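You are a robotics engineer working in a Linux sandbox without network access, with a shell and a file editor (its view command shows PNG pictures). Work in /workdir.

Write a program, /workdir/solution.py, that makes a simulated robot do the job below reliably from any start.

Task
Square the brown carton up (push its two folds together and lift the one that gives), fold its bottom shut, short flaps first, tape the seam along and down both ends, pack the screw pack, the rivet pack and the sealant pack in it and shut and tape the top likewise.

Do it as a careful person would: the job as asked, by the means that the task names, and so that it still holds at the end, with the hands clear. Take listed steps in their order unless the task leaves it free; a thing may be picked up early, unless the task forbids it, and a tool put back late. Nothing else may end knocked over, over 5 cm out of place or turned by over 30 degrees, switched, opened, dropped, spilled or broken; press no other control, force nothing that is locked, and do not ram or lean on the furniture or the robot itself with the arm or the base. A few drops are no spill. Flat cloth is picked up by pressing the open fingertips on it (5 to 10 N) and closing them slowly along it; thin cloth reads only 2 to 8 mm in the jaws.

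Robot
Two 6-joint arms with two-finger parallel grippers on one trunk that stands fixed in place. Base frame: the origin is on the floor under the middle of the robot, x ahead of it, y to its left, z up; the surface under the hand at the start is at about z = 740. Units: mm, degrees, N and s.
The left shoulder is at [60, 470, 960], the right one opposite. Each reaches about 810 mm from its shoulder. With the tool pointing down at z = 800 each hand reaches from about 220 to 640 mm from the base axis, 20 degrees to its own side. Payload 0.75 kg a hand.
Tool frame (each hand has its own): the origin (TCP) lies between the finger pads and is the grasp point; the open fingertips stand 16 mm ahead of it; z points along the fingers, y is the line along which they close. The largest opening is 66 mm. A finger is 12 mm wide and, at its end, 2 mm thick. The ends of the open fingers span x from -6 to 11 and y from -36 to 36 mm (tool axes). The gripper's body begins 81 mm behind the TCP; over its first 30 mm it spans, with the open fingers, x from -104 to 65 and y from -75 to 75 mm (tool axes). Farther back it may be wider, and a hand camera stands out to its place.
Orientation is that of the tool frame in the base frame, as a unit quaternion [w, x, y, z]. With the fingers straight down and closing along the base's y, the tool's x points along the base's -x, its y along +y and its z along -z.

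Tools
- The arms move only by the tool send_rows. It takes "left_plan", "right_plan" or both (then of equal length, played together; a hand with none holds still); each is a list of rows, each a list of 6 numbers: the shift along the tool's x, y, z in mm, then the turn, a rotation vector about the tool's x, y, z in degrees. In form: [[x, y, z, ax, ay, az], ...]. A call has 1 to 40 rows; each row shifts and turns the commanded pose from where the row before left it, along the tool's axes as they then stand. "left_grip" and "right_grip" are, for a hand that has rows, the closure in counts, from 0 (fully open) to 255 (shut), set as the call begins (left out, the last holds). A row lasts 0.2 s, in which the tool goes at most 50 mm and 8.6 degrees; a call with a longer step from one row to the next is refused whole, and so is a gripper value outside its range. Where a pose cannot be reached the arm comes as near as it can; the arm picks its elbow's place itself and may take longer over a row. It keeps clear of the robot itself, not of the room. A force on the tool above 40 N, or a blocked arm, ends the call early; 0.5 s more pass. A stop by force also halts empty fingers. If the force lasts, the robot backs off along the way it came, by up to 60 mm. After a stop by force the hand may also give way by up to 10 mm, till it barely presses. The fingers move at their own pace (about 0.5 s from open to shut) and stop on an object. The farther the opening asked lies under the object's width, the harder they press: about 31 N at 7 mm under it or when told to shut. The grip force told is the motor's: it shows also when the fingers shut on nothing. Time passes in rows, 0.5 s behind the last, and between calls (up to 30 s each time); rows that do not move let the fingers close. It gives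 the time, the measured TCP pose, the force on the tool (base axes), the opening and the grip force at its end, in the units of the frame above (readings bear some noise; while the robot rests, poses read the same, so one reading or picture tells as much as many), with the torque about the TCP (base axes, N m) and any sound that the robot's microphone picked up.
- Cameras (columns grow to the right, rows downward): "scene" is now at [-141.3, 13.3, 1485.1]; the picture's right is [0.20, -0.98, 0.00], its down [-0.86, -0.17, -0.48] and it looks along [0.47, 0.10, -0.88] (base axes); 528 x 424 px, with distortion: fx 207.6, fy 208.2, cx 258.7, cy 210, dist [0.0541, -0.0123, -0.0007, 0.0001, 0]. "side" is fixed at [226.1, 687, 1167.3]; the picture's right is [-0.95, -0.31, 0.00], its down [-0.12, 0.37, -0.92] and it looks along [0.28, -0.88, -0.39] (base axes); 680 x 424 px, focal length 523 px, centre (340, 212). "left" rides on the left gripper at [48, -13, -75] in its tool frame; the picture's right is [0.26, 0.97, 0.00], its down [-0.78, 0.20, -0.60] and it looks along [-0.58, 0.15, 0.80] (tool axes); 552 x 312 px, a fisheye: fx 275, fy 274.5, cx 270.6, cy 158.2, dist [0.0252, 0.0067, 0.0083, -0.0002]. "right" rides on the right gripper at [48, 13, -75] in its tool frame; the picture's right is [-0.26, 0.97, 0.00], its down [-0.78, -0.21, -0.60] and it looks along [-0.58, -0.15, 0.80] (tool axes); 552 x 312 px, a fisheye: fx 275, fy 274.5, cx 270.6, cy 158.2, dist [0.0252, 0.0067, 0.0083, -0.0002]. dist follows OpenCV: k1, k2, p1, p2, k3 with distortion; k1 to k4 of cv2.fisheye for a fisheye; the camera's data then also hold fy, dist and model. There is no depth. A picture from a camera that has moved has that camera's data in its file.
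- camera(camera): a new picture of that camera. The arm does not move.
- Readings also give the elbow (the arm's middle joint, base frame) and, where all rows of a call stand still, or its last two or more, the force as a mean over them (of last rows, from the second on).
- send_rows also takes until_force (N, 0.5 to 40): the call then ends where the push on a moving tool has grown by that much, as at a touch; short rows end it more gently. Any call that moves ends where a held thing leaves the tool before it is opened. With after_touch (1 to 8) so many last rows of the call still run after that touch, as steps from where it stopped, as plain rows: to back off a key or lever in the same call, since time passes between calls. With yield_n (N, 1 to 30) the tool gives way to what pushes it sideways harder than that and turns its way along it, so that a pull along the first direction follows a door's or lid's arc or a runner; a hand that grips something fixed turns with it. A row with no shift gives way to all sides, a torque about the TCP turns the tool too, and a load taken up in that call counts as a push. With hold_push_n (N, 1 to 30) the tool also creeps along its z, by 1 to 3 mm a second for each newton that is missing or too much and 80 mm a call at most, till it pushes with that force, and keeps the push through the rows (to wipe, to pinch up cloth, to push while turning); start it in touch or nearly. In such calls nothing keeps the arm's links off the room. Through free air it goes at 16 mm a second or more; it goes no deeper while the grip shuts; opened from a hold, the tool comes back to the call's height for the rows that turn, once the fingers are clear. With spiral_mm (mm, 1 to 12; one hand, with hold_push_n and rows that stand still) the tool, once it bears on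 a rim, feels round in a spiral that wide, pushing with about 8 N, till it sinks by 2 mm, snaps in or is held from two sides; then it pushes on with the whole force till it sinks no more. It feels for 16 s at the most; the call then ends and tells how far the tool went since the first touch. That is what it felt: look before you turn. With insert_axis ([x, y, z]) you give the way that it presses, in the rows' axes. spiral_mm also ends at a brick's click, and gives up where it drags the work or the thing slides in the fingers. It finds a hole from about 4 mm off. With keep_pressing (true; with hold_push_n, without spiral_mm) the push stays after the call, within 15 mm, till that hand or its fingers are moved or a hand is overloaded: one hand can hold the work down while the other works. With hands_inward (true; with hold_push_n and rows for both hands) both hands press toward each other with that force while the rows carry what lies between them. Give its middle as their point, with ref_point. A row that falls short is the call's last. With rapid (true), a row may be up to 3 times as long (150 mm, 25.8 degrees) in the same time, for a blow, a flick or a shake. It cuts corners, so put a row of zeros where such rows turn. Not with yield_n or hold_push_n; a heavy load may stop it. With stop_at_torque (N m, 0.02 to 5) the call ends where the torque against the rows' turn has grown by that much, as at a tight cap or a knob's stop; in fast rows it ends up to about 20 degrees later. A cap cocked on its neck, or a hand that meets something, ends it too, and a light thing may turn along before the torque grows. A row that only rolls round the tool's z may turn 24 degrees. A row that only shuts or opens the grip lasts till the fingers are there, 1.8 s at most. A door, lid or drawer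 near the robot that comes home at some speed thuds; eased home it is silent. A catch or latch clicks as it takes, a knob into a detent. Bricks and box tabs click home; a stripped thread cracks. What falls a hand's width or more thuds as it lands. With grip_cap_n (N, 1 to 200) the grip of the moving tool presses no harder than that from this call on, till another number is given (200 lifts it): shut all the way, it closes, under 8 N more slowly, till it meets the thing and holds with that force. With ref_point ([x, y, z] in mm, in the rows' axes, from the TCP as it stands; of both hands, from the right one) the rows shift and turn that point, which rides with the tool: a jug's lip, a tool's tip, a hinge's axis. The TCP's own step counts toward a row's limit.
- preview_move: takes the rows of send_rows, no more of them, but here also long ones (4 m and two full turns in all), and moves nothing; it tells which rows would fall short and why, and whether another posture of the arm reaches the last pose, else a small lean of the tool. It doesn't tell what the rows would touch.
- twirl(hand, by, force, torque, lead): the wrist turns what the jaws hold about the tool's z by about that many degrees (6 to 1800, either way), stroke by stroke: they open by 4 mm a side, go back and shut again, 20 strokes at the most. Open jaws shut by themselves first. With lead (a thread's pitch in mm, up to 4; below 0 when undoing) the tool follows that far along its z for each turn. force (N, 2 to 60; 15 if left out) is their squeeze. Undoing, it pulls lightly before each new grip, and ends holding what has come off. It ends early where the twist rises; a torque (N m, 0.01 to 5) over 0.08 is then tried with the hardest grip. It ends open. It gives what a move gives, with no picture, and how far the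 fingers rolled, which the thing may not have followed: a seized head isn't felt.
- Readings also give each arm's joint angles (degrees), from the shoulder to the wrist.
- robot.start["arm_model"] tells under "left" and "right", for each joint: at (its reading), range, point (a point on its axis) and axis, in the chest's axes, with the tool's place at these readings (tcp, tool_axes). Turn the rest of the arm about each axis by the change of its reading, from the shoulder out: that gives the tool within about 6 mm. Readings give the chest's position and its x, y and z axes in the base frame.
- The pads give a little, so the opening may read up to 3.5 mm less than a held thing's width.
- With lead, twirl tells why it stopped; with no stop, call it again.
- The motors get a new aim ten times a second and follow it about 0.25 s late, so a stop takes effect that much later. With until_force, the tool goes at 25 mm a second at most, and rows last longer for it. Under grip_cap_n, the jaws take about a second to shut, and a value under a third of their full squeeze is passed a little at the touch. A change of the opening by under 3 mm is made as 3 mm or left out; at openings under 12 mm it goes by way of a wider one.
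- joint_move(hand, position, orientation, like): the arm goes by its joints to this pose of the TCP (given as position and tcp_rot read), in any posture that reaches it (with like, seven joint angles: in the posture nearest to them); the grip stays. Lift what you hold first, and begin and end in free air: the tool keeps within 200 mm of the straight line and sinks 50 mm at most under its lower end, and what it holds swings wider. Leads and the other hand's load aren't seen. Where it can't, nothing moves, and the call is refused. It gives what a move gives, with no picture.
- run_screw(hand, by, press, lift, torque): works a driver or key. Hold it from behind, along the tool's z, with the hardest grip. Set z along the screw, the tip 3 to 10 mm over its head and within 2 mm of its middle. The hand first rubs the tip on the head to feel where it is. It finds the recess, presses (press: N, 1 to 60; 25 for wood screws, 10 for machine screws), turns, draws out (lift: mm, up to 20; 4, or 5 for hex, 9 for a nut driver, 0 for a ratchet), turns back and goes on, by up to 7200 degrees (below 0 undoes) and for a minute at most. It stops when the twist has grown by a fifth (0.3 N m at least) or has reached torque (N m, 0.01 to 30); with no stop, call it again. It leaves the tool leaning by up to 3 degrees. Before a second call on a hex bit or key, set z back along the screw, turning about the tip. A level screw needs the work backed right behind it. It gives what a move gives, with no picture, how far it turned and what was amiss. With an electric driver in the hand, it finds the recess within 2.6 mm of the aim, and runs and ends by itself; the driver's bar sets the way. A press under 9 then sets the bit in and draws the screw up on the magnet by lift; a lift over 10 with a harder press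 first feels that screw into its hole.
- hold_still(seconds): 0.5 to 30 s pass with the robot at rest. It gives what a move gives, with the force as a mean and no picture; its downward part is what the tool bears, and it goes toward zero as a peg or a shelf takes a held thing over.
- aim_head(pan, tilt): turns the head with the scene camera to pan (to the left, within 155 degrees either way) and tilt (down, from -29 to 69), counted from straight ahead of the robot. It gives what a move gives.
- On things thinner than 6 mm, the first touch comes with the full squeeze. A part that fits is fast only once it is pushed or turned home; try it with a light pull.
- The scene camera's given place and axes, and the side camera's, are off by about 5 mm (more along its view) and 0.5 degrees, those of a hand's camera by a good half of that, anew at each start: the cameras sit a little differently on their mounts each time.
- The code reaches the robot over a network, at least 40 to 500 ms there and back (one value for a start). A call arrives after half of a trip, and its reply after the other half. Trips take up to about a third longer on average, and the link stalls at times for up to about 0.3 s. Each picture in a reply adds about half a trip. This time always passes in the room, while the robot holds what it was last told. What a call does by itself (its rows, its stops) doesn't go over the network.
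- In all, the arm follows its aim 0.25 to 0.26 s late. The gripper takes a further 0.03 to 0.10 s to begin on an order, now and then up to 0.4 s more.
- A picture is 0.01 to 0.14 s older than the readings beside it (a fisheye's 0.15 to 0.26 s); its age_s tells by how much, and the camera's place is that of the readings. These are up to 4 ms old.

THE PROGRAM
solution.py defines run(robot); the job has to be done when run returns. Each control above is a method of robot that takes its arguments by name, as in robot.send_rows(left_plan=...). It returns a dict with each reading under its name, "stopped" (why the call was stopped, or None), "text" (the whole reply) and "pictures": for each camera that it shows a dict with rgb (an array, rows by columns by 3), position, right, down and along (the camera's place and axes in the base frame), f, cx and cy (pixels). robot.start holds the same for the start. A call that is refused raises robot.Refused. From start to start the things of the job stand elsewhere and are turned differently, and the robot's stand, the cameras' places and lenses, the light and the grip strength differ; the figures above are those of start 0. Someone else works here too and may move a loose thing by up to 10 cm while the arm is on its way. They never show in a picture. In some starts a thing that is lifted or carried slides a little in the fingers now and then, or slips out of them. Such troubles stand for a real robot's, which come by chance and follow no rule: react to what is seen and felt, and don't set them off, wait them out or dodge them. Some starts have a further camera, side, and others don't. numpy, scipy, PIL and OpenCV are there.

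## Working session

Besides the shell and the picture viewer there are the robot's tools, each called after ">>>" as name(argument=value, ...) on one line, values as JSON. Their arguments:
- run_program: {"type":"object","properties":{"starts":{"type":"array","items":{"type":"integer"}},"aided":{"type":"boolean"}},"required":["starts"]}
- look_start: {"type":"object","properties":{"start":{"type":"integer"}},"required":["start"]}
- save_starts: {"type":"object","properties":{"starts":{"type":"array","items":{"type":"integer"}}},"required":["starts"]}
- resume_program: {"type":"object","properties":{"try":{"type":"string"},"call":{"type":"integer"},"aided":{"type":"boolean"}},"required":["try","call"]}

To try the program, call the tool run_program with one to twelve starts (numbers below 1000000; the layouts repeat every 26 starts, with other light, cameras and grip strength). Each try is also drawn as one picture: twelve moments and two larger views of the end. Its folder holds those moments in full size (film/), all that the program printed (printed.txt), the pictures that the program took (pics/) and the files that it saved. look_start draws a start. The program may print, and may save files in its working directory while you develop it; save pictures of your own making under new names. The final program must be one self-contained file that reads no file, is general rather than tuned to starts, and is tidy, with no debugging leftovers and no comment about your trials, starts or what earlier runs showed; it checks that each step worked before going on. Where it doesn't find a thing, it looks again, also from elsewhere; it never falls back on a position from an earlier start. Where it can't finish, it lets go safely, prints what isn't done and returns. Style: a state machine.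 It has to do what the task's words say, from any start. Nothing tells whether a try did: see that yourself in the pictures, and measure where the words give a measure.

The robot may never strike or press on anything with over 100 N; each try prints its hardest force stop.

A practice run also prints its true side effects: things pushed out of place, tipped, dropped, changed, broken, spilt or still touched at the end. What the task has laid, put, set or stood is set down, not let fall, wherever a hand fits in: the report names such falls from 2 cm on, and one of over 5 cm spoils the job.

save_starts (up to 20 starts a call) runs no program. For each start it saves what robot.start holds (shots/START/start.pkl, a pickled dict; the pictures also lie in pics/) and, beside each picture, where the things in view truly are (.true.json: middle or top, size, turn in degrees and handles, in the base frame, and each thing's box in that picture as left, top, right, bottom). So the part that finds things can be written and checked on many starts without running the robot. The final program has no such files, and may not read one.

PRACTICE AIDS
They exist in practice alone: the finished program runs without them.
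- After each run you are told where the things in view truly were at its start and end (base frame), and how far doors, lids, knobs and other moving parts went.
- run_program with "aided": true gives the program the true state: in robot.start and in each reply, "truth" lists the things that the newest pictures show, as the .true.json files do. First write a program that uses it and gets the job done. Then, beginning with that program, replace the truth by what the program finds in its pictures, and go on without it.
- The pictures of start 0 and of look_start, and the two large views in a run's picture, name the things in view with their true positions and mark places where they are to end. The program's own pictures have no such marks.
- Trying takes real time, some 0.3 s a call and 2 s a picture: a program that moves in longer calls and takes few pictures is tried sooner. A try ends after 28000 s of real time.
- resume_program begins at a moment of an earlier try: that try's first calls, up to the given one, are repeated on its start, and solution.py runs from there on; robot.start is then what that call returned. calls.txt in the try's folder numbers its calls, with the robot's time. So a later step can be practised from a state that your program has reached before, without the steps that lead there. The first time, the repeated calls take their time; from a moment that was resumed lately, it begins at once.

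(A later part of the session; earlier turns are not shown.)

View /workdir/v/a.png

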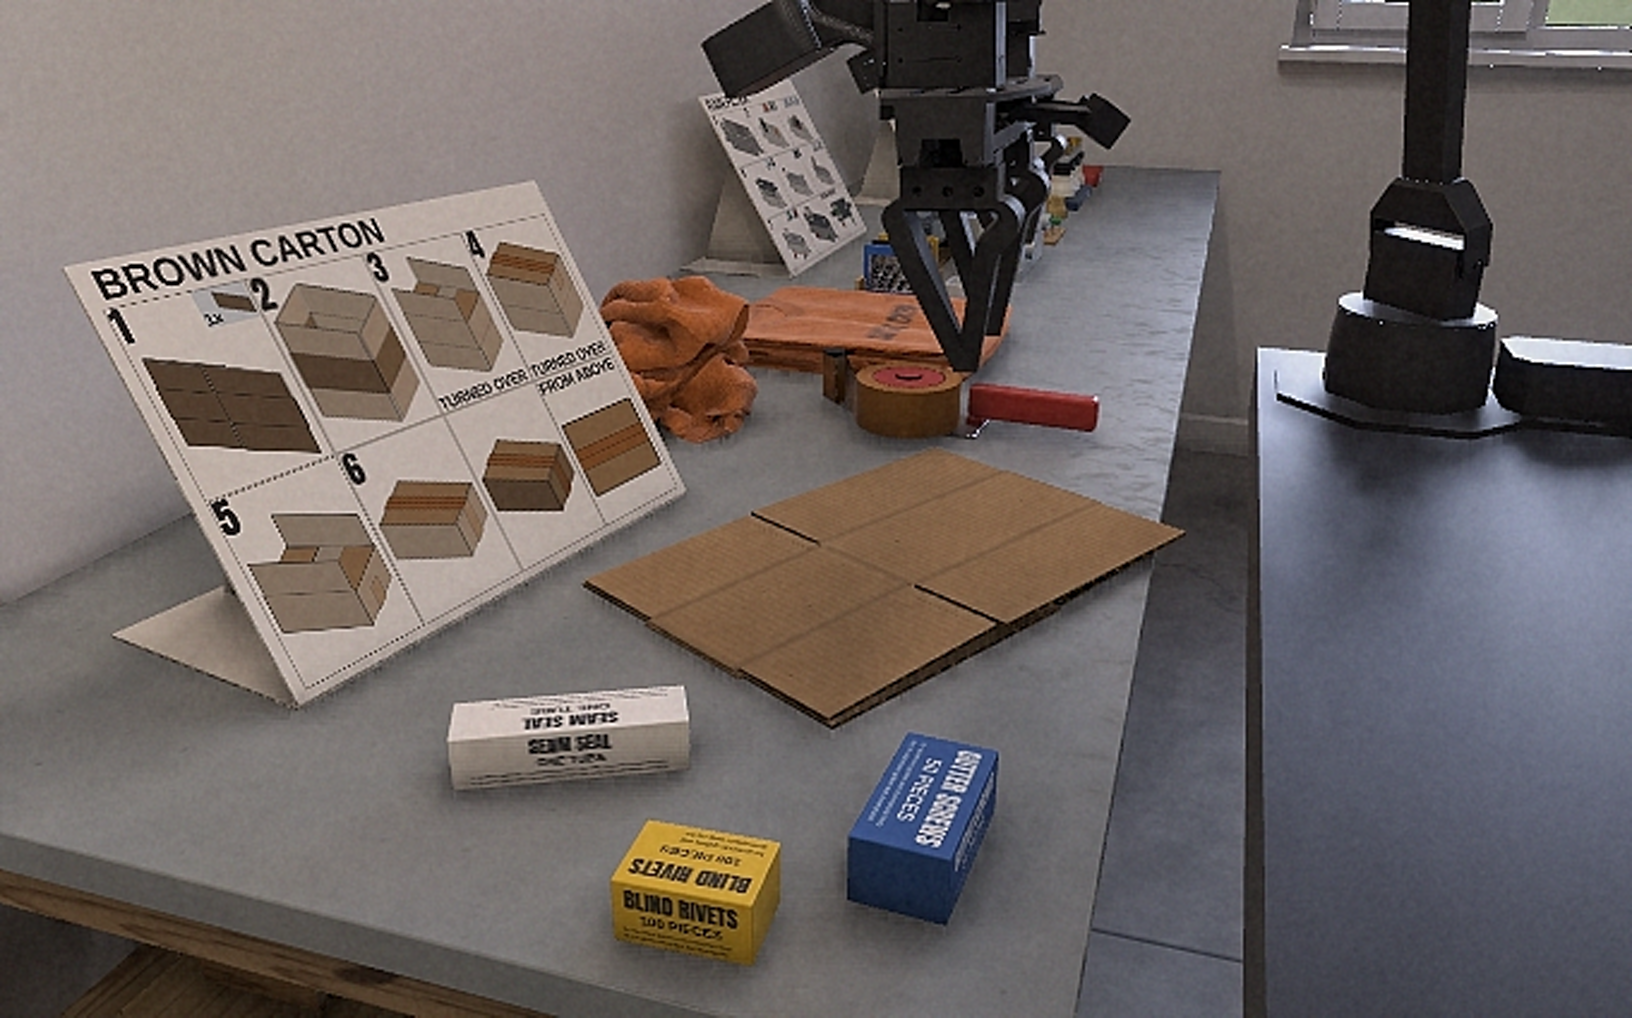

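View /workdir/v/b.png

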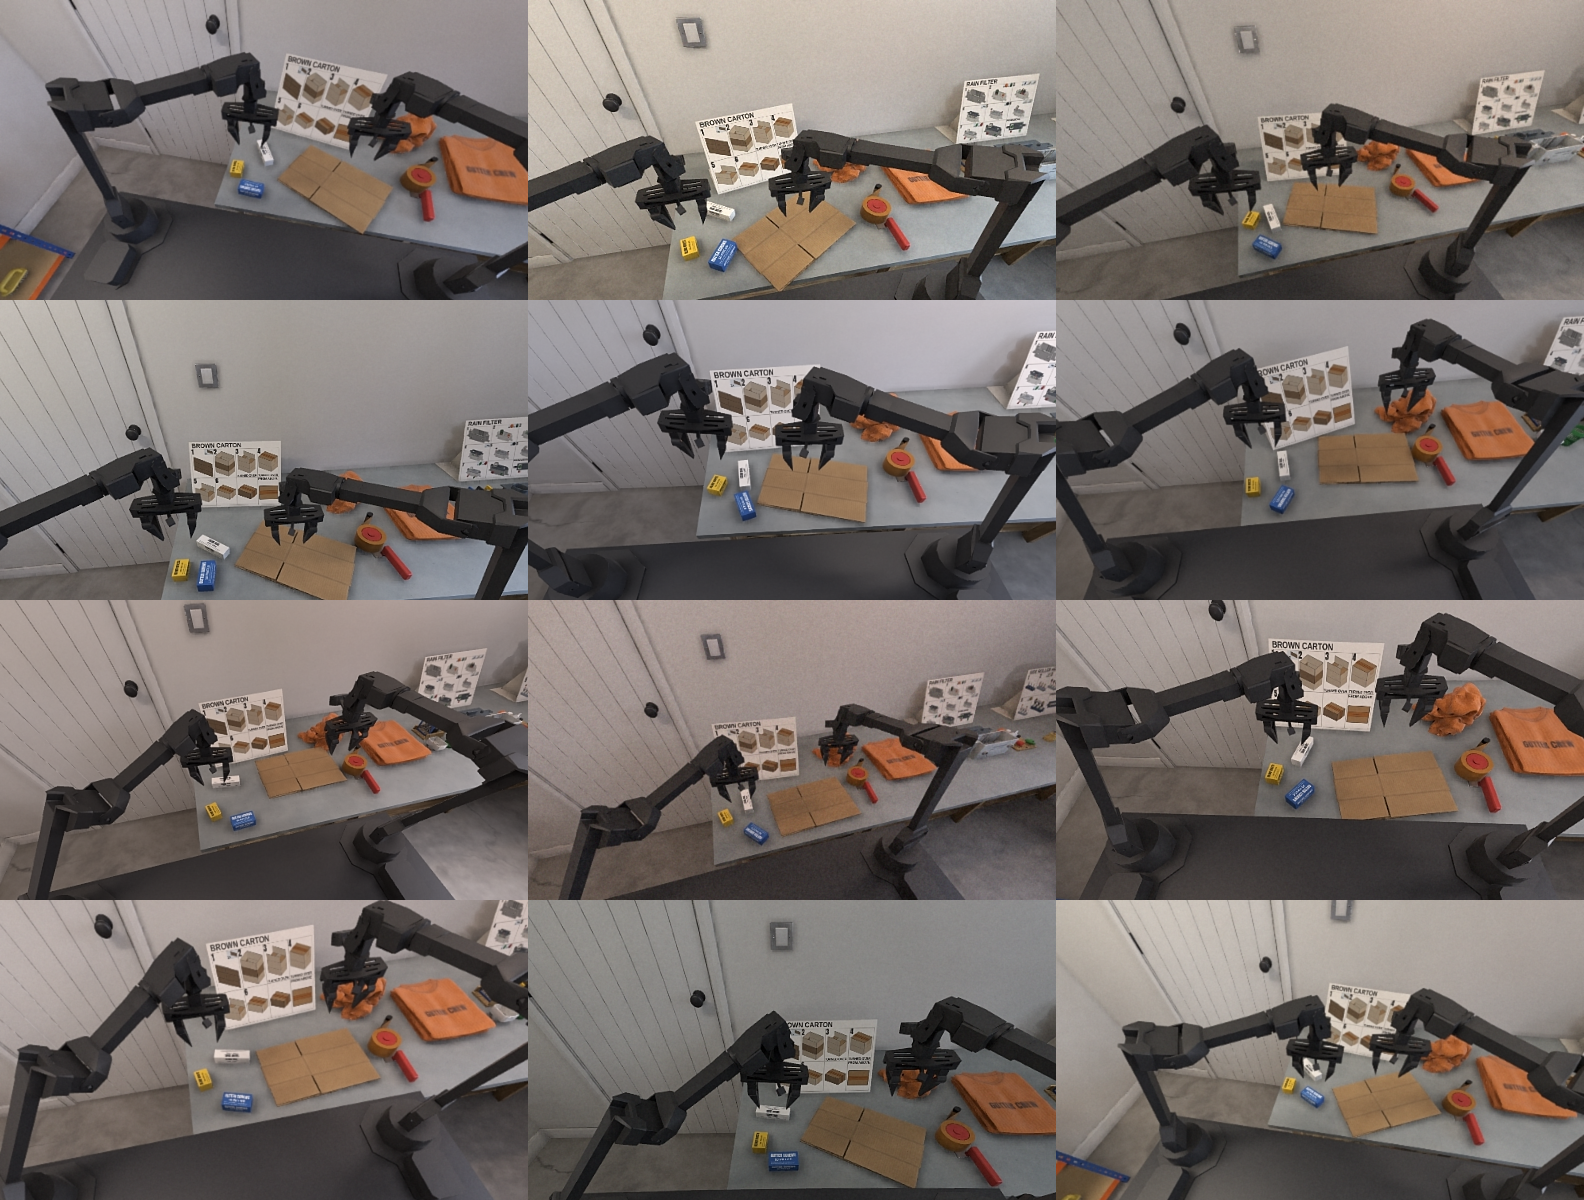

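```bash
cd /workdir; cat > summ.py <<'E'
import json,glob,pickle,numpy as np
for s in range(26):
    T={}
    for f in sorted(glob.glob(f'shots/{s}/pics/*.true.json')):
        for t in json.load(open(f))['things']: T[t['name']]=t
    d=pickle.load(open(f'shots/{s}/start.pkl','rb'))
    o=f"{s} {len(d['pictures'])} "
    for n,t in T.items():
        if 'flap' in n or 'wall' in n or 'inside' in n: continue
        c=t.get('centre',t.get('top'))
        o+=f"| {n} {int(c[0])},{int(c[1])},{int(c[2])} y{t.get('yaw')} "
        if 'gun' in n: o+=str(t.get('handles'))+str(t.get('size'))
        if 'size' not in t: print(t)
    print(o)
E
python3 summ.py
```

```text
0 4 | brown carton 480,-120,742 y-119.0 | screw pack 335,146,760 y-3.0 | rivet pack 428,231,758 y-87.0 | sealant pack 552,128,757 y-63.0 | red tape gun 475,-533,769 y-4.0 [[380.0, -544.0, 769.0]][307.0, 125.0, 58.0]
1 4 | brown carton 392,-99,742 y-58.0 | screw pack 377,96,760 y-120.0 | rivet pack 428,209,758 y-78.0 | sealant pack 591,114,757 y-32.0 
2 4 | brown carton 519,-160,742 y-111.0 | screw pack 329,69,760 y140.0 | rivet pack 476,123,758 y-118.0 | sealant pack 469,36,757 y-80.0 
3 4 | brown carton 489,-132,742 y-120.0 | screw pack 387,134,760 y-93.0 | rivet pack 421,228,758 y-92.0 | sealant pack 520,119,757 y143.0 
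4 4 | screw pack 347,114,760 y108.0 | rivet pack 449,223,758 y-109.0 | sealant pack 495,122,757 y-85.0 
{'name': 'orange crew t-shirt', 'centre': [733.0, -553.0, 784.0], 'corners': [[648.0, -452.0, 742.0], [670.0, -628.0, 801.0], [823.0, -624.0, 743.0], [798.0, -405.0, 747.0]], 'top_z': 884.0, 'own_corners': [[827.0, -545.0, 743.0], [722.0, -572.0, 742.0], [814.0, -424.0, 752.0], [802.0, -612.0, 741.0]], 'lies_open': 0.12, 'neck': [623.0, -521.0, 744.0], 'box': [309, 140, 412, 211]}
5 4 | brown carton 507,-209,742 y-95.0 | screw pack 311,74,760 y59.0 | rivet pack 382,188,758 y-88.0 | sealant pack 483,64,757 y-86.0 | red tape gun 459,-568,769 y3.0 [[367.0, -590.0, 769.0]][307.0, 125.0, 58.0]| orange crew t-shirt 733,-553,784 yNone 
6 4 | brown carton 565,-321,742 y-89.0 | screw pack 325,-59,760 y-176.0 | rivet pack 403,58,758 y-75.0 | sealant pack 571,-24,757 y172.0 | red tape gun 470,-688,769 y-5.0 [[376.0, -697.0, 769.0]][307.0, 125.0, 58.0]
{'name': 'orange crew t-shirt', 'centre': [783.0, -603.0, 784.0], 'corners': [[698.0, -502.0, 742.0], [720.0, -678.0, 801.0], [873.0, -674.0, 743.0], [848.0, -455.0, 747.0]], 'top_z': 884.0, 'own_corners': [[877.0, -595.0, 743.0], [773.0, -622.0, 742.0], [864.0, -474.0, 752.0], [852.0, -662.0, 741.0]], 'lies_open': 0.12, 'neck': [673.0, -571.0, 744.0], 'box': [386, 0, 461, 32]}
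7 4 | brown carton 438,-224,742 y-87.0 | screw pack 332,-5,760 y-50.0 | rivet pack 457,118,758 y-74.0 | sealant pack 535,8,757 y-88.0 | red tape gun 505,-610,769 y-8.0 [[410.0, -615.0, 769.0]][307.0, 125.0, 58.0]| orange crew t-shirt 783,-603,784 yNone | carton leaflet 778,-111,873 y-95.0 
8 4 | brown carton 357,-176,742 y-82.0 | screw pack 309,74,760 y51.0 | rivet pack 396,177,758 y-101.0 | sealant pack 517,76,757 y70.0 | carton leaflet 752,0,873 y-93.0 
9 4 | brown carton 413,-271,742 y-85.0 | screw pack 304,-30,760 y162.0 | rivet pack 426,76,758 y-80.0 | sealant pack 516,-46,757 y-14.0 | red tape gun 409,-651,769 y-1.0 [[316.0, -667.0, 769.0]][307.0, 125.0, 58.0]
10 4 | screw pack 309,0,760 y-179.0 | rivet pack 390,85,758 y-95.0 | sealant pack 537,41,757 y-8.0 
11 4 | brown carton 416,-131,742 y-64.0 | screw pack 409,117,760 y150.0 | rivet pack 459,238,758 y-93.0 | sealant pack 581,156,757 y-44.0 
12 4 | brown carton 381,-161,742 y-107.0 | screw pack 345,113,760 y-9.0 | rivet pack 338,214,758 y-89.0 | sealant pack 489,155,757 y-37.0 
13 4 | screw pack 306,-41,760 y-10.0 | rivet pack 342,84,758 y-78.0 | sealant pack 436,-50,757 y-83.0 | red tape gun 434,-649,769 y-3.0 [[340.0, -661.0, 769.0]][307.0, 125.0, 58.0]| carton leaflet 713,-215,873 y-89.0 
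14 4 | brown carton 397,-245,742 y-20.0 | screw pack 359,-44,760 y-115.0 | rivet pack 349,72,758 y-84.0 | sealant pack 522,-12,757 y46.0 | red tape gun 426,-662,769 y4.0 [[333.0, -685.0, 769.0]][307.0, 125.0, 58.0]
15 4 | brown carton 453,-125,742 y-67.0 | screw pack 315,122,760 y-13.0 | rivet pack 477,241,758 y-86.0 | sealant pack 491,161,757 y-95.0 
16 4 | screw pack 320,26,760 y-114.0 | rivet pack 347,119,758 y-107.0 | sealant pack 514,20,757 y-34.0 | red tape gun 390,-624,769 y7.0 [[299.0, -652.0, 769.0]][307.0, 125.0, 58.0]
17 4 | brown carton 495,-259,742 y-110.0 | screw pack 351,-55,760 y163.0 | rivet pack 416,86,758 y-93.0 | sealant pack 526,-26,757 y164.0 | red tape gun 465,-690,769 y4.0 [[373.0, -714.0, 769.0]][307.0, 125.0, 58.0]| carton leaflet 783,-120,873 y-82.0 
18 4 | brown carton 449,-107,742 y-71.0 | screw pack 339,102,760 y69.0 | rivet pack 458,218,758 y-76.0 | sealant pack 596,115,757 y-71.0 
19 4 | brown carton 513,-264,742 y-76.0 | screw pack 304,-59,760 y-160.0 | rivet pack 415,69,758 y-105.0 | sealant pack 519,-39,757 y173.0 | red tape gun 378,-654,769 y-9.0 [[283.0, -656.0, 769.0]][307.0, 125.0, 58.0]
20 4 | screw pack 308,17,760 y162.0 | rivet pack 362,123,758 y-94.0 | sealant pack 499,42,757 y33.0 | carton leaflet 704,-226,873 y-87.0 | red tape gun 394,-617,769 y12.0 [[306.0, -653.0, 769.0]][307.0, 125.0, 58.0]
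21 4 | screw pack 380,103,760 y-5.0 | rivet pack 458,229,758 y-88.0 | sealant pack 559,137,757 y1.0 | red tape gun 497,-516,769 y6.0 [[406.0, -544.0, 769.0]][307.0, 125.0, 58.0]
22 4 | brown carton 337,-125,742 y-68.0 | screw pack 326,149,760 y-61.0 | rivet pack 425,275,758 y-95.0 | sealant pack 475,167,757 y-85.0 | red tape gun 411,-460,769 y-9.0 [[316.0, -463.0, 769.0]][307.0, 125.0, 58.0]| carton leaflet 747,-43,873 y-110.0 
23 4 | brown carton 426,-145,742 y-90.0 | screw pack 327,110,760 y-103.0 | rivet pack 467,156,758 y-95.0 | sealant pack 556,111,757 y-10.0 | red tape gun 446,-568,769 y16.0 [[361.0, -611.0, 769.0]][307.0, 125.0, 58.0]
24 4 | brown carton 488,-233,742 y-91.0 | screw pack 326,44,760 y-74.0 | rivet pack 446,109,758 y-69.0 | sealant pack 503,-4,757 y-122.0 
25 4 | brown carton 395,-190,742 y-84.0 | screw pack 370,16,760 y-106.0 | rivet pack 446,127,758 y-90.0 | sealant pack 515,12,757 y-58.0 | red tape gun 484,-628,769 y-1.0 [[390.0, -645.0, 769.0]][307.0, 125.0, 58.0]
```

```bash
cd /workdir; python3 -c "
import pickle,numpy as np
np.set_printoptions(precision=3,suppress=True,linewidth=200)
for s in range(26):
    d=pickle.load(open(f'shots/{s}/start.pkl','rb'))
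    p=d['pictures']
    print(s,p['scene']['position'],p['scene']['f'],d['head pan, tilt'],p['side']['position'],p['side']['f'],p['left']['f'],p['left']['rgb'].shape,p['left']['model'])
"
cat > solution.py <<'E'
import numpy as np, os, time
from scipy.spatial.transform import Rotation as Rot
def Rq(q): return Rot.from_quat([q[1],q[2],q[3],q[0]]).as_matrix()
def run(robot):
    print(os.getcwd(), [a for a in dir(robot) if not a.startswith('_')])
    r=robot.start
    t=time.time()
    def show(r):
        nonlocal t
        print('-----',round(time.time()-t,2),list(r.keys()), list(r.get('pictures',{})))
        print(r['text']); t=time.time()
    show(robot.send_rows(right_plan=[[0,0,0,0,0,0]]))
    for i in range(3):
        r=robot.send_rows(right_plan=[[0,0,0,0,0,0]]); print(r['clock'],r['right_position'],r['right_tcp_rot'])
    for i in range(3):
        r=robot.send_rows(right_plan=[[0,-25,0,0,0,0]]*4); print(r['clock'],r['right_position'],r['right_tcp_rot'],r['right_contact_force'])
        r=robot.send_rows(right_plan=[[0,25,0,0,0,0]]*4); print(r['clock'],r['right_position'],r['right_tcp_rot'],r['right_contact_force'])
    for i in range(3):
        r=robot.send_rows(right_plan=[[0,0,-25,0,0,0]]*2); print(r['clock'],r['right_position'],r['right_tcp_rot'],r['right_contact_force'])
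        r=robot.send_rows(right_plan=[[0,0,25,0,0,0]]*2); print(r['clock'],r['right_position'],r['right_tcp_rot'],r['right_contact_force'])
    show(robot.preview_move(right_plan=[[0,0,0,0,0,0],[-600,0,0,0,0,0]]))
    show(robot.aim_head(pan=-15,tilt=50))
    show(robot.camera(camera='scene'))
    show(robot.hold_still(seconds=10))
    show(robot.joint_move(hand='right',position=[400,-530,900],orientation=[0,0,1,0]))
    show(robot.camera(camera='right'))
E
```

```text
0 [-141.3   13.3 1485.1] 207.6 [11.5, 61.2] [ 226.1  687.  1167.3] 523.4 275.0 (312, 552, 3) fisheye
1 [-127.   -16.5 1502.9] 244.0 [-11.6, 47.5] [ 315.8 -852.1 1238. ] 532.5 275.0 (312, 552, 3) fisheye
2 [-129.8  -18.  1499.4] 212.9 [-13.2, 50.0] [ 138.2  596.7 1118.8] 566.2 275.0 (312, 552, 3) fisheye
3 [-120.4   -9.4 1512.6] 240.4 [-6.2, 41.0] [ 122.   722.5 1118.5] 582.5 275.0 (312, 552, 3) fisheye
4 [-136.4   -4.3 1488.8] 234.6 [-3.5, 58.0] [ 233.5 -235.8 1728.9] 540.3 275.0 (312, 552, 3) fisheye
5 [-140.3   -6.8 1485.1] 215.2 [-5.8, 61.2] [-176.7  494.3 1134.5] 582.5 275.0 (312, 552, 3) fisheye
6 [-134.3  -18.6 1493.9] 200.7 [-14.4, 54.1] [-404.2  557.8 1105.6] 582.5 275.0 (312, 552, 3) fisheye
7 [-132.5  -21.  1496.8] 192.8 [-15.7, 51.9] [ 271.4  -11.3 1739.2] 582.5 275.0 (312, 552, 3) fisheye
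8 [-140.8    2.  1484.3] 232.9 [1.7, 61.8] [  97.8 -289.9 1750.3] 468.2 275.0 (312, 552, 3) fisheye
9 [-141.3  -14.4 1485.4] 242.4 [-12.4, 60.9] [-167.   327.8 1155.8] 582.5 275.0 (312, 552, 3) fisheye
10 [-125.4   -1.3 1502.9] 245.5 [-0.9, 47.5] [ 195.8 -124.5 1727.2] 576.9 275.0 (312, 552, 3) fisheye
11 [-135.4   12.1 1490.9] 199.5 [9.6, 56.4] [ 517.   -23.5 1757.5] 412.8 275.0 (312, 552, 3) fisheye
12 [-130.8  -12.9 1496.7] 238.3 [-9.6, 52.0] [  79.6  734.6 1206.6] 582.5 275.0 (312, 552, 3) fisheye
13 [-138.3  -23.4 1490.9] 237.1 [-18.8, 56.5] [ -40.3 -297.6 2062.3] 582.5 275.0 (312, 552, 3) fisheye
14 [-140.6  -14.2 1486. ] 215.0 [-12.1, 60.4] [  46.4 -901.5 1169.4] 582.5 275.0 (312, 552, 3) fisheye
15 [-131.6  -16.3 1496.3] 191.5 [-12.1, 52.2] [  49.5 -800.3 1138.2] 582.5 275.0 (312, 552, 3) fisheye
16 [-135.6   -7.5 1490. ] 223.0 [-6.0, 57.1] [ 202.9 -110.6 1743.2] 553.8 275.0 (312, 552, 3) fisheye
17 [-124.5   -2.2 1504.3] 237.9 [-1.5, 46.5] [ 185.7  552.  1185.8] 545.4 275.0 (312, 552, 3) fisheye
18 [-126.6    3.8 1501.2] 247.7 [2.7, 48.7] [ 182.6 -811.7 1218.4] 522.9 275.0 (312, 552, 3) fisheye
19 [-141.5  -12.8 1484.8] 212.6 [-11.1, 61.4] [-121.5  335.5 1188.1] 582.5 275.0 (312, 552, 3) fisheye
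20 [-141.8  -24.9 1487.9] 250.2 [-20.9, 58.8] [ 603.8 -169.9 2106.8] 582.5 275.0 (312, 552, 3) fisheye
21 [-139.9  -15.8 1486.9] 191.4 [-13.2, 59.6] [ 244.7   49.8 1760.4] 582.5 275.0 (312, 552, 3) fisheye
22 [-134.3   16.  1493.1] 225.8 [12.4, 54.7] [ 340.9 1165.7 1258.6] 582.5 275.0 (312, 552, 3) fisheye
23 [-125.3    5.2 1503.3] 198.2 [3.7, 47.2] [ 351.3  144.6 1751.9] 563.3 275.0 (312, 552, 3) fisheye
24 [-141.9  -19.6 1486.1] 211.2 [-16.7, 60.3] [ 176.8  149.1 2044.9] 582.5 275.0 (312, 552, 3) fisheye
25 [-136.1  -12.8 1490.3] 248.0 [-10.3, 56.8] [ -39.1 -264.9 2035.1] 582.5 275.0 (312, 552, 3) fisheye
```

>>> run_program(starts=[0], aided=true)

```text
start 0: the program ran to its end; ended at 39 s after 22 calls; force stops 0; side effects: none; picture: runs/003_start0/film.png
truly, at the start (base frame, mm): brown carton middle [480.0, -120.0, 742.0], turned -119.0 degrees; screw pack middle [335.0, 146.0, 760.0], turned -3.0 degrees; brown carton inside top [441.0, -99.0, 828.0], turned -119.0 degrees; rivet pack middle [428.0, 231.0, 758.0], turned -87.0 degrees; sealant pack middle [552.0, 128.0, 757.0], turned -63.0 degrees; brown carton back bottom flap middle [316.0, -225.0, 752.0], turned to 0.0 degrees (shut 90.0, open 0.0); brown carton back wall middle [399.0, -270.0, 752.0], turned to 178.0 degrees (shut 90.0, open 0.0); brown carton right bottom flap middle [303.0, -257.0, 745.0], turned to -0.0 degrees (shut 90.0, open 0.0); brown carton front bottom flap middle [398.0, -76.0, 742.0], turned to 0.0 degrees (shut 90.0, open 0.0); brown carton back top flap middle [481.0, -315.0, 752.0], turned to 0.0 degrees (shut 90.0, open 0.0); brown carton left bottom flap middle [418.0, -47.0, 749.0], turned to 0.0 degrees (shut 90.0, open 0.0); brown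 carton left wall middle [497.0, -90.0, 749.0], turned to 2.0 degrees (shut 90.0, open 0.0); brown carton front top flap middle [562.0, -165.0, 742.0], turned to 0.0 degrees (shut 90.0, open 0.0); brown carton left top flap middle [576.0, -133.0, 749.0], turned to 0.0 degrees (shut 90.0, open 0.0); red tape gun middle [475.0, -533.0, 769.0], turned -4.0 degrees
truly, at the end (base frame, mm): brown carton middle [480.0, -120.0, 742.0], turned -119.0 degrees; screw pack middle [335.0, 146.0, 760.0], turned -3.0 degrees; brown carton inside top [441.0, -99.0, 828.0], turned -119.0 degrees; rivet pack middle [428.0, 231.0, 758.0], turned -87.0 degrees; sealant pack middle [552.0, 128.0, 757.0], turned -63.0 degrees; red tape gun middle [475.0, -533.0, 769.0], turned -4.0 degrees; brown carton right top flap middle [461.0, -344.0, 745.0], turned to -0.0 degrees (shut 90.0, open 0.0); brown carton back top flap middle [481.0, -315.0, 752.0], turned to 0.0 degrees (shut 90.0, open 0.0); brown carton right wall middle [382.0, -301.0, 745.0], turned to 2.0 degrees (shut 90.0, open 0.0); brown carton back wall middle [399.0, -270.0, 752.0], turned to 178.0 degrees (shut 90.0, open 0.0); brown carton right bottom flap middle [303.0, -257.0, 745.0], turned to -0.0 degrees (shut 90.0, open 0.0); brown carton back bottom flap middle [316.0, -225.0, 752.0], turned to 0.0 degrees (shut 90.0, open 0.0); brown carton left bottom flap middle [418.0, -47.0, 749.0], turned to 0.0 degrees (shut 90.0, open 0.0); brown carton front bottom flap middle [398.0, -76.0, 742.0], turned to 0.0 degrees (shut 90.0, open 0.0); orange crew t-shirt middle [783.0, -503.0, 784.0], its own corners (two of the hem, then the upper outer ends) [[877.0, -495.0, 743.0], [773.0, -522.0, 742.0], [864.0, -374.0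, 752.0], [852.0, -562.0, 741.0]], the middle of its top edge [673.0, -471.0, 744.0], 12% lying open; folded crew t-shirt middle [649.0, -814.0, 769.0], turned -89.0 degrees
truly, parts that move: brown carton back bottom flap turns from 90 (shut) to 0 (open) degrees: 0 at the start, 0 to 0 on the way, 0 at the end; brown carton back wall turns from 90 (shut) to 0 (open) degrees: 178 at the start, 178 to 178 on the way, 178 at the end; brown carton right bottom flap turns from 90 (shut) to 0 (open) degrees: -0 at the start, -0 to -0 on the way, -0 at the end; brown carton front bottom flap turns from 90 (shut) to 0 (open) degrees: 0 at the start, 0 to 0 on the way, 0 at the end; brown carton back top flap turns from 90 (shut) to 0 (open) degrees: 0 at the start, 0 to 0 on the way, 0 at the end; brown carton left bottom flap turns from 90 (shut) to 0 (open) degrees: 0 at the start, 0 to 0 on the way, 0 at the end; brown carton left wall turns from 90 (shut) to 0 (open) degrees: 2 at the start, 2 to 2 on the way, 2 at the end; brown carton front top flap turns from 90 (shut) to 0 (open) degrees: 0 at the start, 0 to 0 on the way, 0 at the end
--- 4.65 ['stopped', 'text', 'clock', 'left_position', 'left_tcp_rot', 'left_contact_force', 'left_mean force', 'left_torque', 'left_gripper_width', 'left_grasp_force', 'left_joint angles', 'left_elbow', 'right_position', 'right_tcp_rot', 'right_contact_force', 'right_mean force', 'right_torque', 'right_gripper_width', 'right_grasp_force', 'right_joint angles', 'right_elbow', 'chest position', 'chest axes', 'head pan, tilt', 'truth', 'pictures'] []
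clock: 35.9
left_position: [326.4, 134.4, 1028.9]
left_tcp_rot: [-0.007, 0.001, 1.0, 0.008]
left_contact_force: [1.1, 0.7, 0.9]
left_mean force: [0.41, -0.49, 0.52]
left_torque: [0.02, 0.02, -0.03]
left_gripper_width: 65.9
left_grasp_force: 0.1
left_joint angles: [51.5, 14.5, 0.0, 76.8, 0.1, 89.9, 51.3]
left_elbow: [143.0, 366.0, 1235.0]
right_position: [365.3, -205.1, 1004.7]
right_tcp_rot: [-0.006, -0.004, 1.0, -0.007]
right_contact_force: [0.5, -0.4, 1.1]
right_mean force: [0.3, 0.08, 1.18]
right_torque: [-0.02, 0.01, 0.03]
right_gripper_width: 65.9
right_grasp_force: 0.1
right_joint angles: [41.0, 10.0, 0.0, 87.8, -0.1, 83.3, 40.6]
right_elbow: [143.8, -396.9, 1245.2]
chest position: [-0.0, 0.1, 960.0]
chest axes: [[1.0, 0.0, 0.0], [0.0, 1.0, 0.0], [0.0, 0.0, 1.0]]
head pan, tilt: [-15.1, 50.0]
----- 1.18 ['stopped', 'text', 'clock', 'left_position', 'left_tcp_rot', 'left_contact_force', 'left_torque', 'left_gripper_width', 'left_grasp_force', 'left_joint angles', 'left_elbow', 'right_position', 'right_tcp_rot', 'right_contact_force', 'right_torque', 'right_gripper_width', 'right_grasp_force', 'right_joint angles', 'right_elbow', 'chest position', 'chest axes', 'head pan, tilt', 'truth', 'pictures'] []
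clock: 38.0
left_position: [326.4, 134.4, 1028.8]
left_tcp_rot: [-0.007, 0.001, 1.0, 0.008]
left_contact_force: [-0.9, 0.0, 0.6]
left_torque: [0.02, 0.01, -0.02]
left_gripper_width: 65.9
left_grasp_force: 0.0
left_joint angles: [51.5, 14.5, 0.0, 76.8, 0.1, 89.9, 51.3]
left_elbow: [143.0, 366.0, 1235.0]
right_position: [398.0, -529.0, 891.9]
right_tcp_rot: [-0.012, 0.002, 1.0, 0.002]
right_contact_force: [5.2, -1.3, -1.5]
right_torque: [-0.01, 0.08, -0.05]
right_gripper_width: 65.9
right_grasp_force: 0.1
right_joint angles: [-9.9, 6.7, 0.0, 115.4, -0.1, 59.4, -9.7]
right_elbow: [152.9, -486.0, 1251.0]
chest position: [-0.0, 0.1, 960.0]
chest axes: [[1.0, -0.0001, 0.0], [0.0001, 1.0, 0.0], [0.0, 0.0, 1.0]]
head pan, tilt: [-15.1, 50.0]
----- 0.79 ['stopped', 'text', 'taken', 'truth', 'pictures'] ['right']
taken
```

```bash
cd /workdir; ls -R runs/003_start0 | head -50; cat runs/003_start0/calls.txt | cut -c1-200; grep -v -E "^(left_|chest|head|right_(torque|grip|grasp|elbow))" runs/003_start0/printed.txt | cut -c1-260 | head -60
```

```text
runs/003_start0:
calls.txt
film
film.png
pics
printed.txt
solution.py

runs/003_start0/film:
00_0s.png
01_6s.png
02_6s.png
03_11s.png
04_17s.png
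05_17s.png
06_22s.png
07_22s.png
08_25s.png
09_36s.png
10_36s.png
11_39s.png

runs/003_start0/pics:
000_left.json
000_left.png
000_right.json
000_right.png
000_scene.json
000_scene.png
000_side.json
000_side.png
023_scene.json
023_scene.png
027_right.json
027_right.png
1 0.9 s send_rows
2 2.0 s send_rows
3 3.1 s send_rows
4 4.3 s send_rows
5 6.0 s send_rows
6 7.7 s send_rows
7 9.4 s send_rows
8 11.1 s send_rows
9 12.8 s send_rows
10 14.5 s send_rows
11 15.8 s send_rows
12 17.1 s send_rows
13 18.3 s send_rows
14 19.6 s send_rows
15 20.9 s send_rows
16 22.2 s send_rows
17 22.6 s preview_move
18 24.4 s aim_head
19 24.8 s camera
20 35.9 s hold_still
21 38.0 s joint_move
22 38.4 s camera
/workdir/runs/003_start0 ['Refused', 'start']
----- 0.49 ['stopped', 'text', 'clock', 'left_position', 'left_tcp_rot', 'left_contact_force', 'left_mean force', 'left_torque', 'left_gripper_width', 'left_grasp_force', 'left_joint angles', 'left_elbow', 'right_position', 'right_tcp_rot', 'right_contact_forc
clock: 0.9
right_position: [363.5, -204.9, 1003.6]
right_tcp_rot: [-0.008, -0.003, 1.0, -0.008]
right_contact_force: [-1.3, -1.6, -0.2]
right_mean force: [-1.89, -1.52, -0.84]
right_joint angles: [41.2, 9.9, 0.0, 88.1, 0.0, 83.3, 40.8]
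right joints allow a turn about the tool's z of: [130.0, -210.0]
2.0 [363.5, -204.8, 1003.7] [-0.008, -0.003, 1.0, -0.008]
3.1 [363.5, -204.8, 1003.7] [-0.008, -0.003, 1.0, -0.008]
4.3 [363.6, -204.8, 1003.8] [-0.008, -0.003, 1.0, -0.008]
6.0 [365.0, -303.0, 1003.3] [-0.011, 0.0, 1.0, -0.007] [4.4, 3.6, 1.0]
7.7 [363.1, -208.0, 1002.6] [-0.009, -0.004, 1.0, -0.009] [-4.1, -3.9, -2.8]
9.4 [364.2, -301.5, 1003.8] [-0.011, -0.001, 1.0, -0.007] [3.7, 2.7, 2.0]
11.1 [362.4, -207.7, 1004.7] [-0.008, -0.005, 1.0, -0.009] [-4.0, -4.4, -2.7]
12.8 [365.2, -301.3, 1004.2] [-0.011, -0.001, 1.0, -0.007] [4.9, 3.1, 2.5]
14.5 [362.1, -207.8, 1004.9] [-0.008, -0.005, 1.0, -0.009] [-4.2, -3.0, -2.3]
15.8 [364.5, -205.7, 1054.2] [-0.009, -0.004, 1.0, -0.01] [-4.3, -3.9, -2.9]
17.1 [366.7, -204.0, 1011.0] [-0.003, -0.003, 1.0, -0.005] [0.3, 0.5, 1.6]
18.3 [364.3, -205.7, 1048.0] [-0.012, -0.004, 1.0, -0.012] [-1.9, -2.1, -3.1]
19.6 [365.6, -205.0, 1006.5] [-0.005, -0.003, 1.0, -0.007] [0.6, 1.1, 2.2]
20.9 [364.0, -205.8, 1044.7] [-0.013, -0.004, 1.0, -0.013] [-2.6, -1.8, -3.6]
22.2 [366.1, -204.6, 1007.3] [-0.004, -0.004, 1.0, -0.005] [1.7, 1.2, 2.5]
----- 11.27 ['stopped', 'text', 'right hand would fall short', 'truth', 'pictures'] []
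right hand would fall short: row 2 (row 2: the arm is stretched; short by 421.0 mm and 0.0 degrees; no clear posture reaches the last pose from here)
----- 0.77 ['stopped', 'text', 'clock', 'left_position', 'left_tcp_rot', 'left_contact_force', 'left_torque', 'left_gripper_width', 'left_grasp_force', 'left_joint angles', 'left_elbow', 'right_position', 'right_tcp_rot', 'right_contact_force', 'right_torque',
clock: 24.4
right_position: [365.8, -204.5, 1006.1]
right_tcp_rot: [-0.004, -0.004, 1.0, -0.006]
right_contact_force: [1.2, 0.7, 2.2]
right_joint angles: [41.0, 9.9, 0.0, 87.6, -0.1, 83.3, 40.6]
----- 0.64 ['stopped', 'text', 'taken', 'truth', 'pictures'] ['scene']
taken
----- 4.65 ['stopped', 'text', 'clock', 'left_position', 'left_tcp_rot', 'left_contact_force', 'left_mean force', 'left_torque', 'left_gripper_width', 'left_grasp_force', 'left_joint angles', 'left_elbow', 'right_position', 'right_tcp_rot', 'right_contact_forc
clock: 35.9
right_position: [365.3, -205.1, 1004.7]
right_tcp_rot: [-0.006, -0.004, 1.0, -0.007]
right_contact_force: [0.5, -0.4, 1.1]
right_mean force: [0.3, 0.08, 1.18]
right_joint angles: [41.0, 10.0, 0.0, 87.8, -0.1, 83.3, 40.6]
----- 1.18 ['stopped', 'text', 'clock', 'left_position', 'left_tcp_rot', 'left_contact_force', 'left_torque', 'left_gripper_width', 'left_grasp_force', 'left_joint angles', 'left_elbow', 'right_position', 'right_tcp_rot', 'right_contact_force', 'right_torque',
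clock: 38.0
right_position: [398.0, -529.0, 891.9]
right_tcp_rot: [-0.012, 0.002, 1.0, 0.002]
right_contact_force: [5.2, -1.3, -1.5]
right_joint angles: [-9.9, 6.7, 0.0, 115.4, -0.1, 59.4, -9.7]
----- 0.79 ['stopped', 'text', 'taken', 'truth', 'pictures'] ['right']
taken
```

```bash
cd /workdir; cat > mont.py <<'E'
#!/usr/bin/env python3
# usage: mont.py out cols scale file[:x0,y0,x1,y1] ...
import sys,cv2,numpy as np,os
out,cols,sc=sys.argv[1],int(sys.argv[2]),float(sys.argv[3])
ims=[];crop=None
for a in sys.argv[4:]:
    if a.startswith('@'):
        crop=[int(v) for v in a[1:].split(',')] if len(a)>1 else None; continue
    im=cv2.imread(a)
    if crop: im=im[crop[1]:crop[3],crop[0]:crop[2]]
    im=cv2.resize(im,None,fx=sc,fy=sc,interpolation=cv2.INTER_CUBIC if sc>1 else cv2.INTER_AREA)
    cv2.putText(im,os.path.basename(a)[:-4],(3,14),0,0.5,(0,255,255),1,cv2.LINE_AA)
    ims.append(im)
h=max(i.shape[0] for i in ims);w=max(i.shape[1] for i in ims)
rows=(len(ims)+cols-1)//cols
M=np.zeros((rows*h,min(cols,len(ims))*w,3),np.uint8)
for k,i in enumerate(ims): M[k//cols*h:k//cols*h+i.shape[0],k%cols*w:k%cols*w+i.shape[1]]=i
cv2.imwrite(out,M);print(M.shape)
E
chmod +x mont.py; ./mont.py v/a.png 2 1.4 runs/003_start0/pics/027_right.png runs/003_start0/pics/023_scene.png runs/003_start0/film/11_39s.png; python3 -c "
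import cv2;print(cv2.imread('runs/003_start0/film/11_39s.png').shape,cv2.imread('runs/003_start0/film.png').shape)"
```

```text
(1188, 1792, 3)
(400, 640, 3) (1000, 1280, 3)
```

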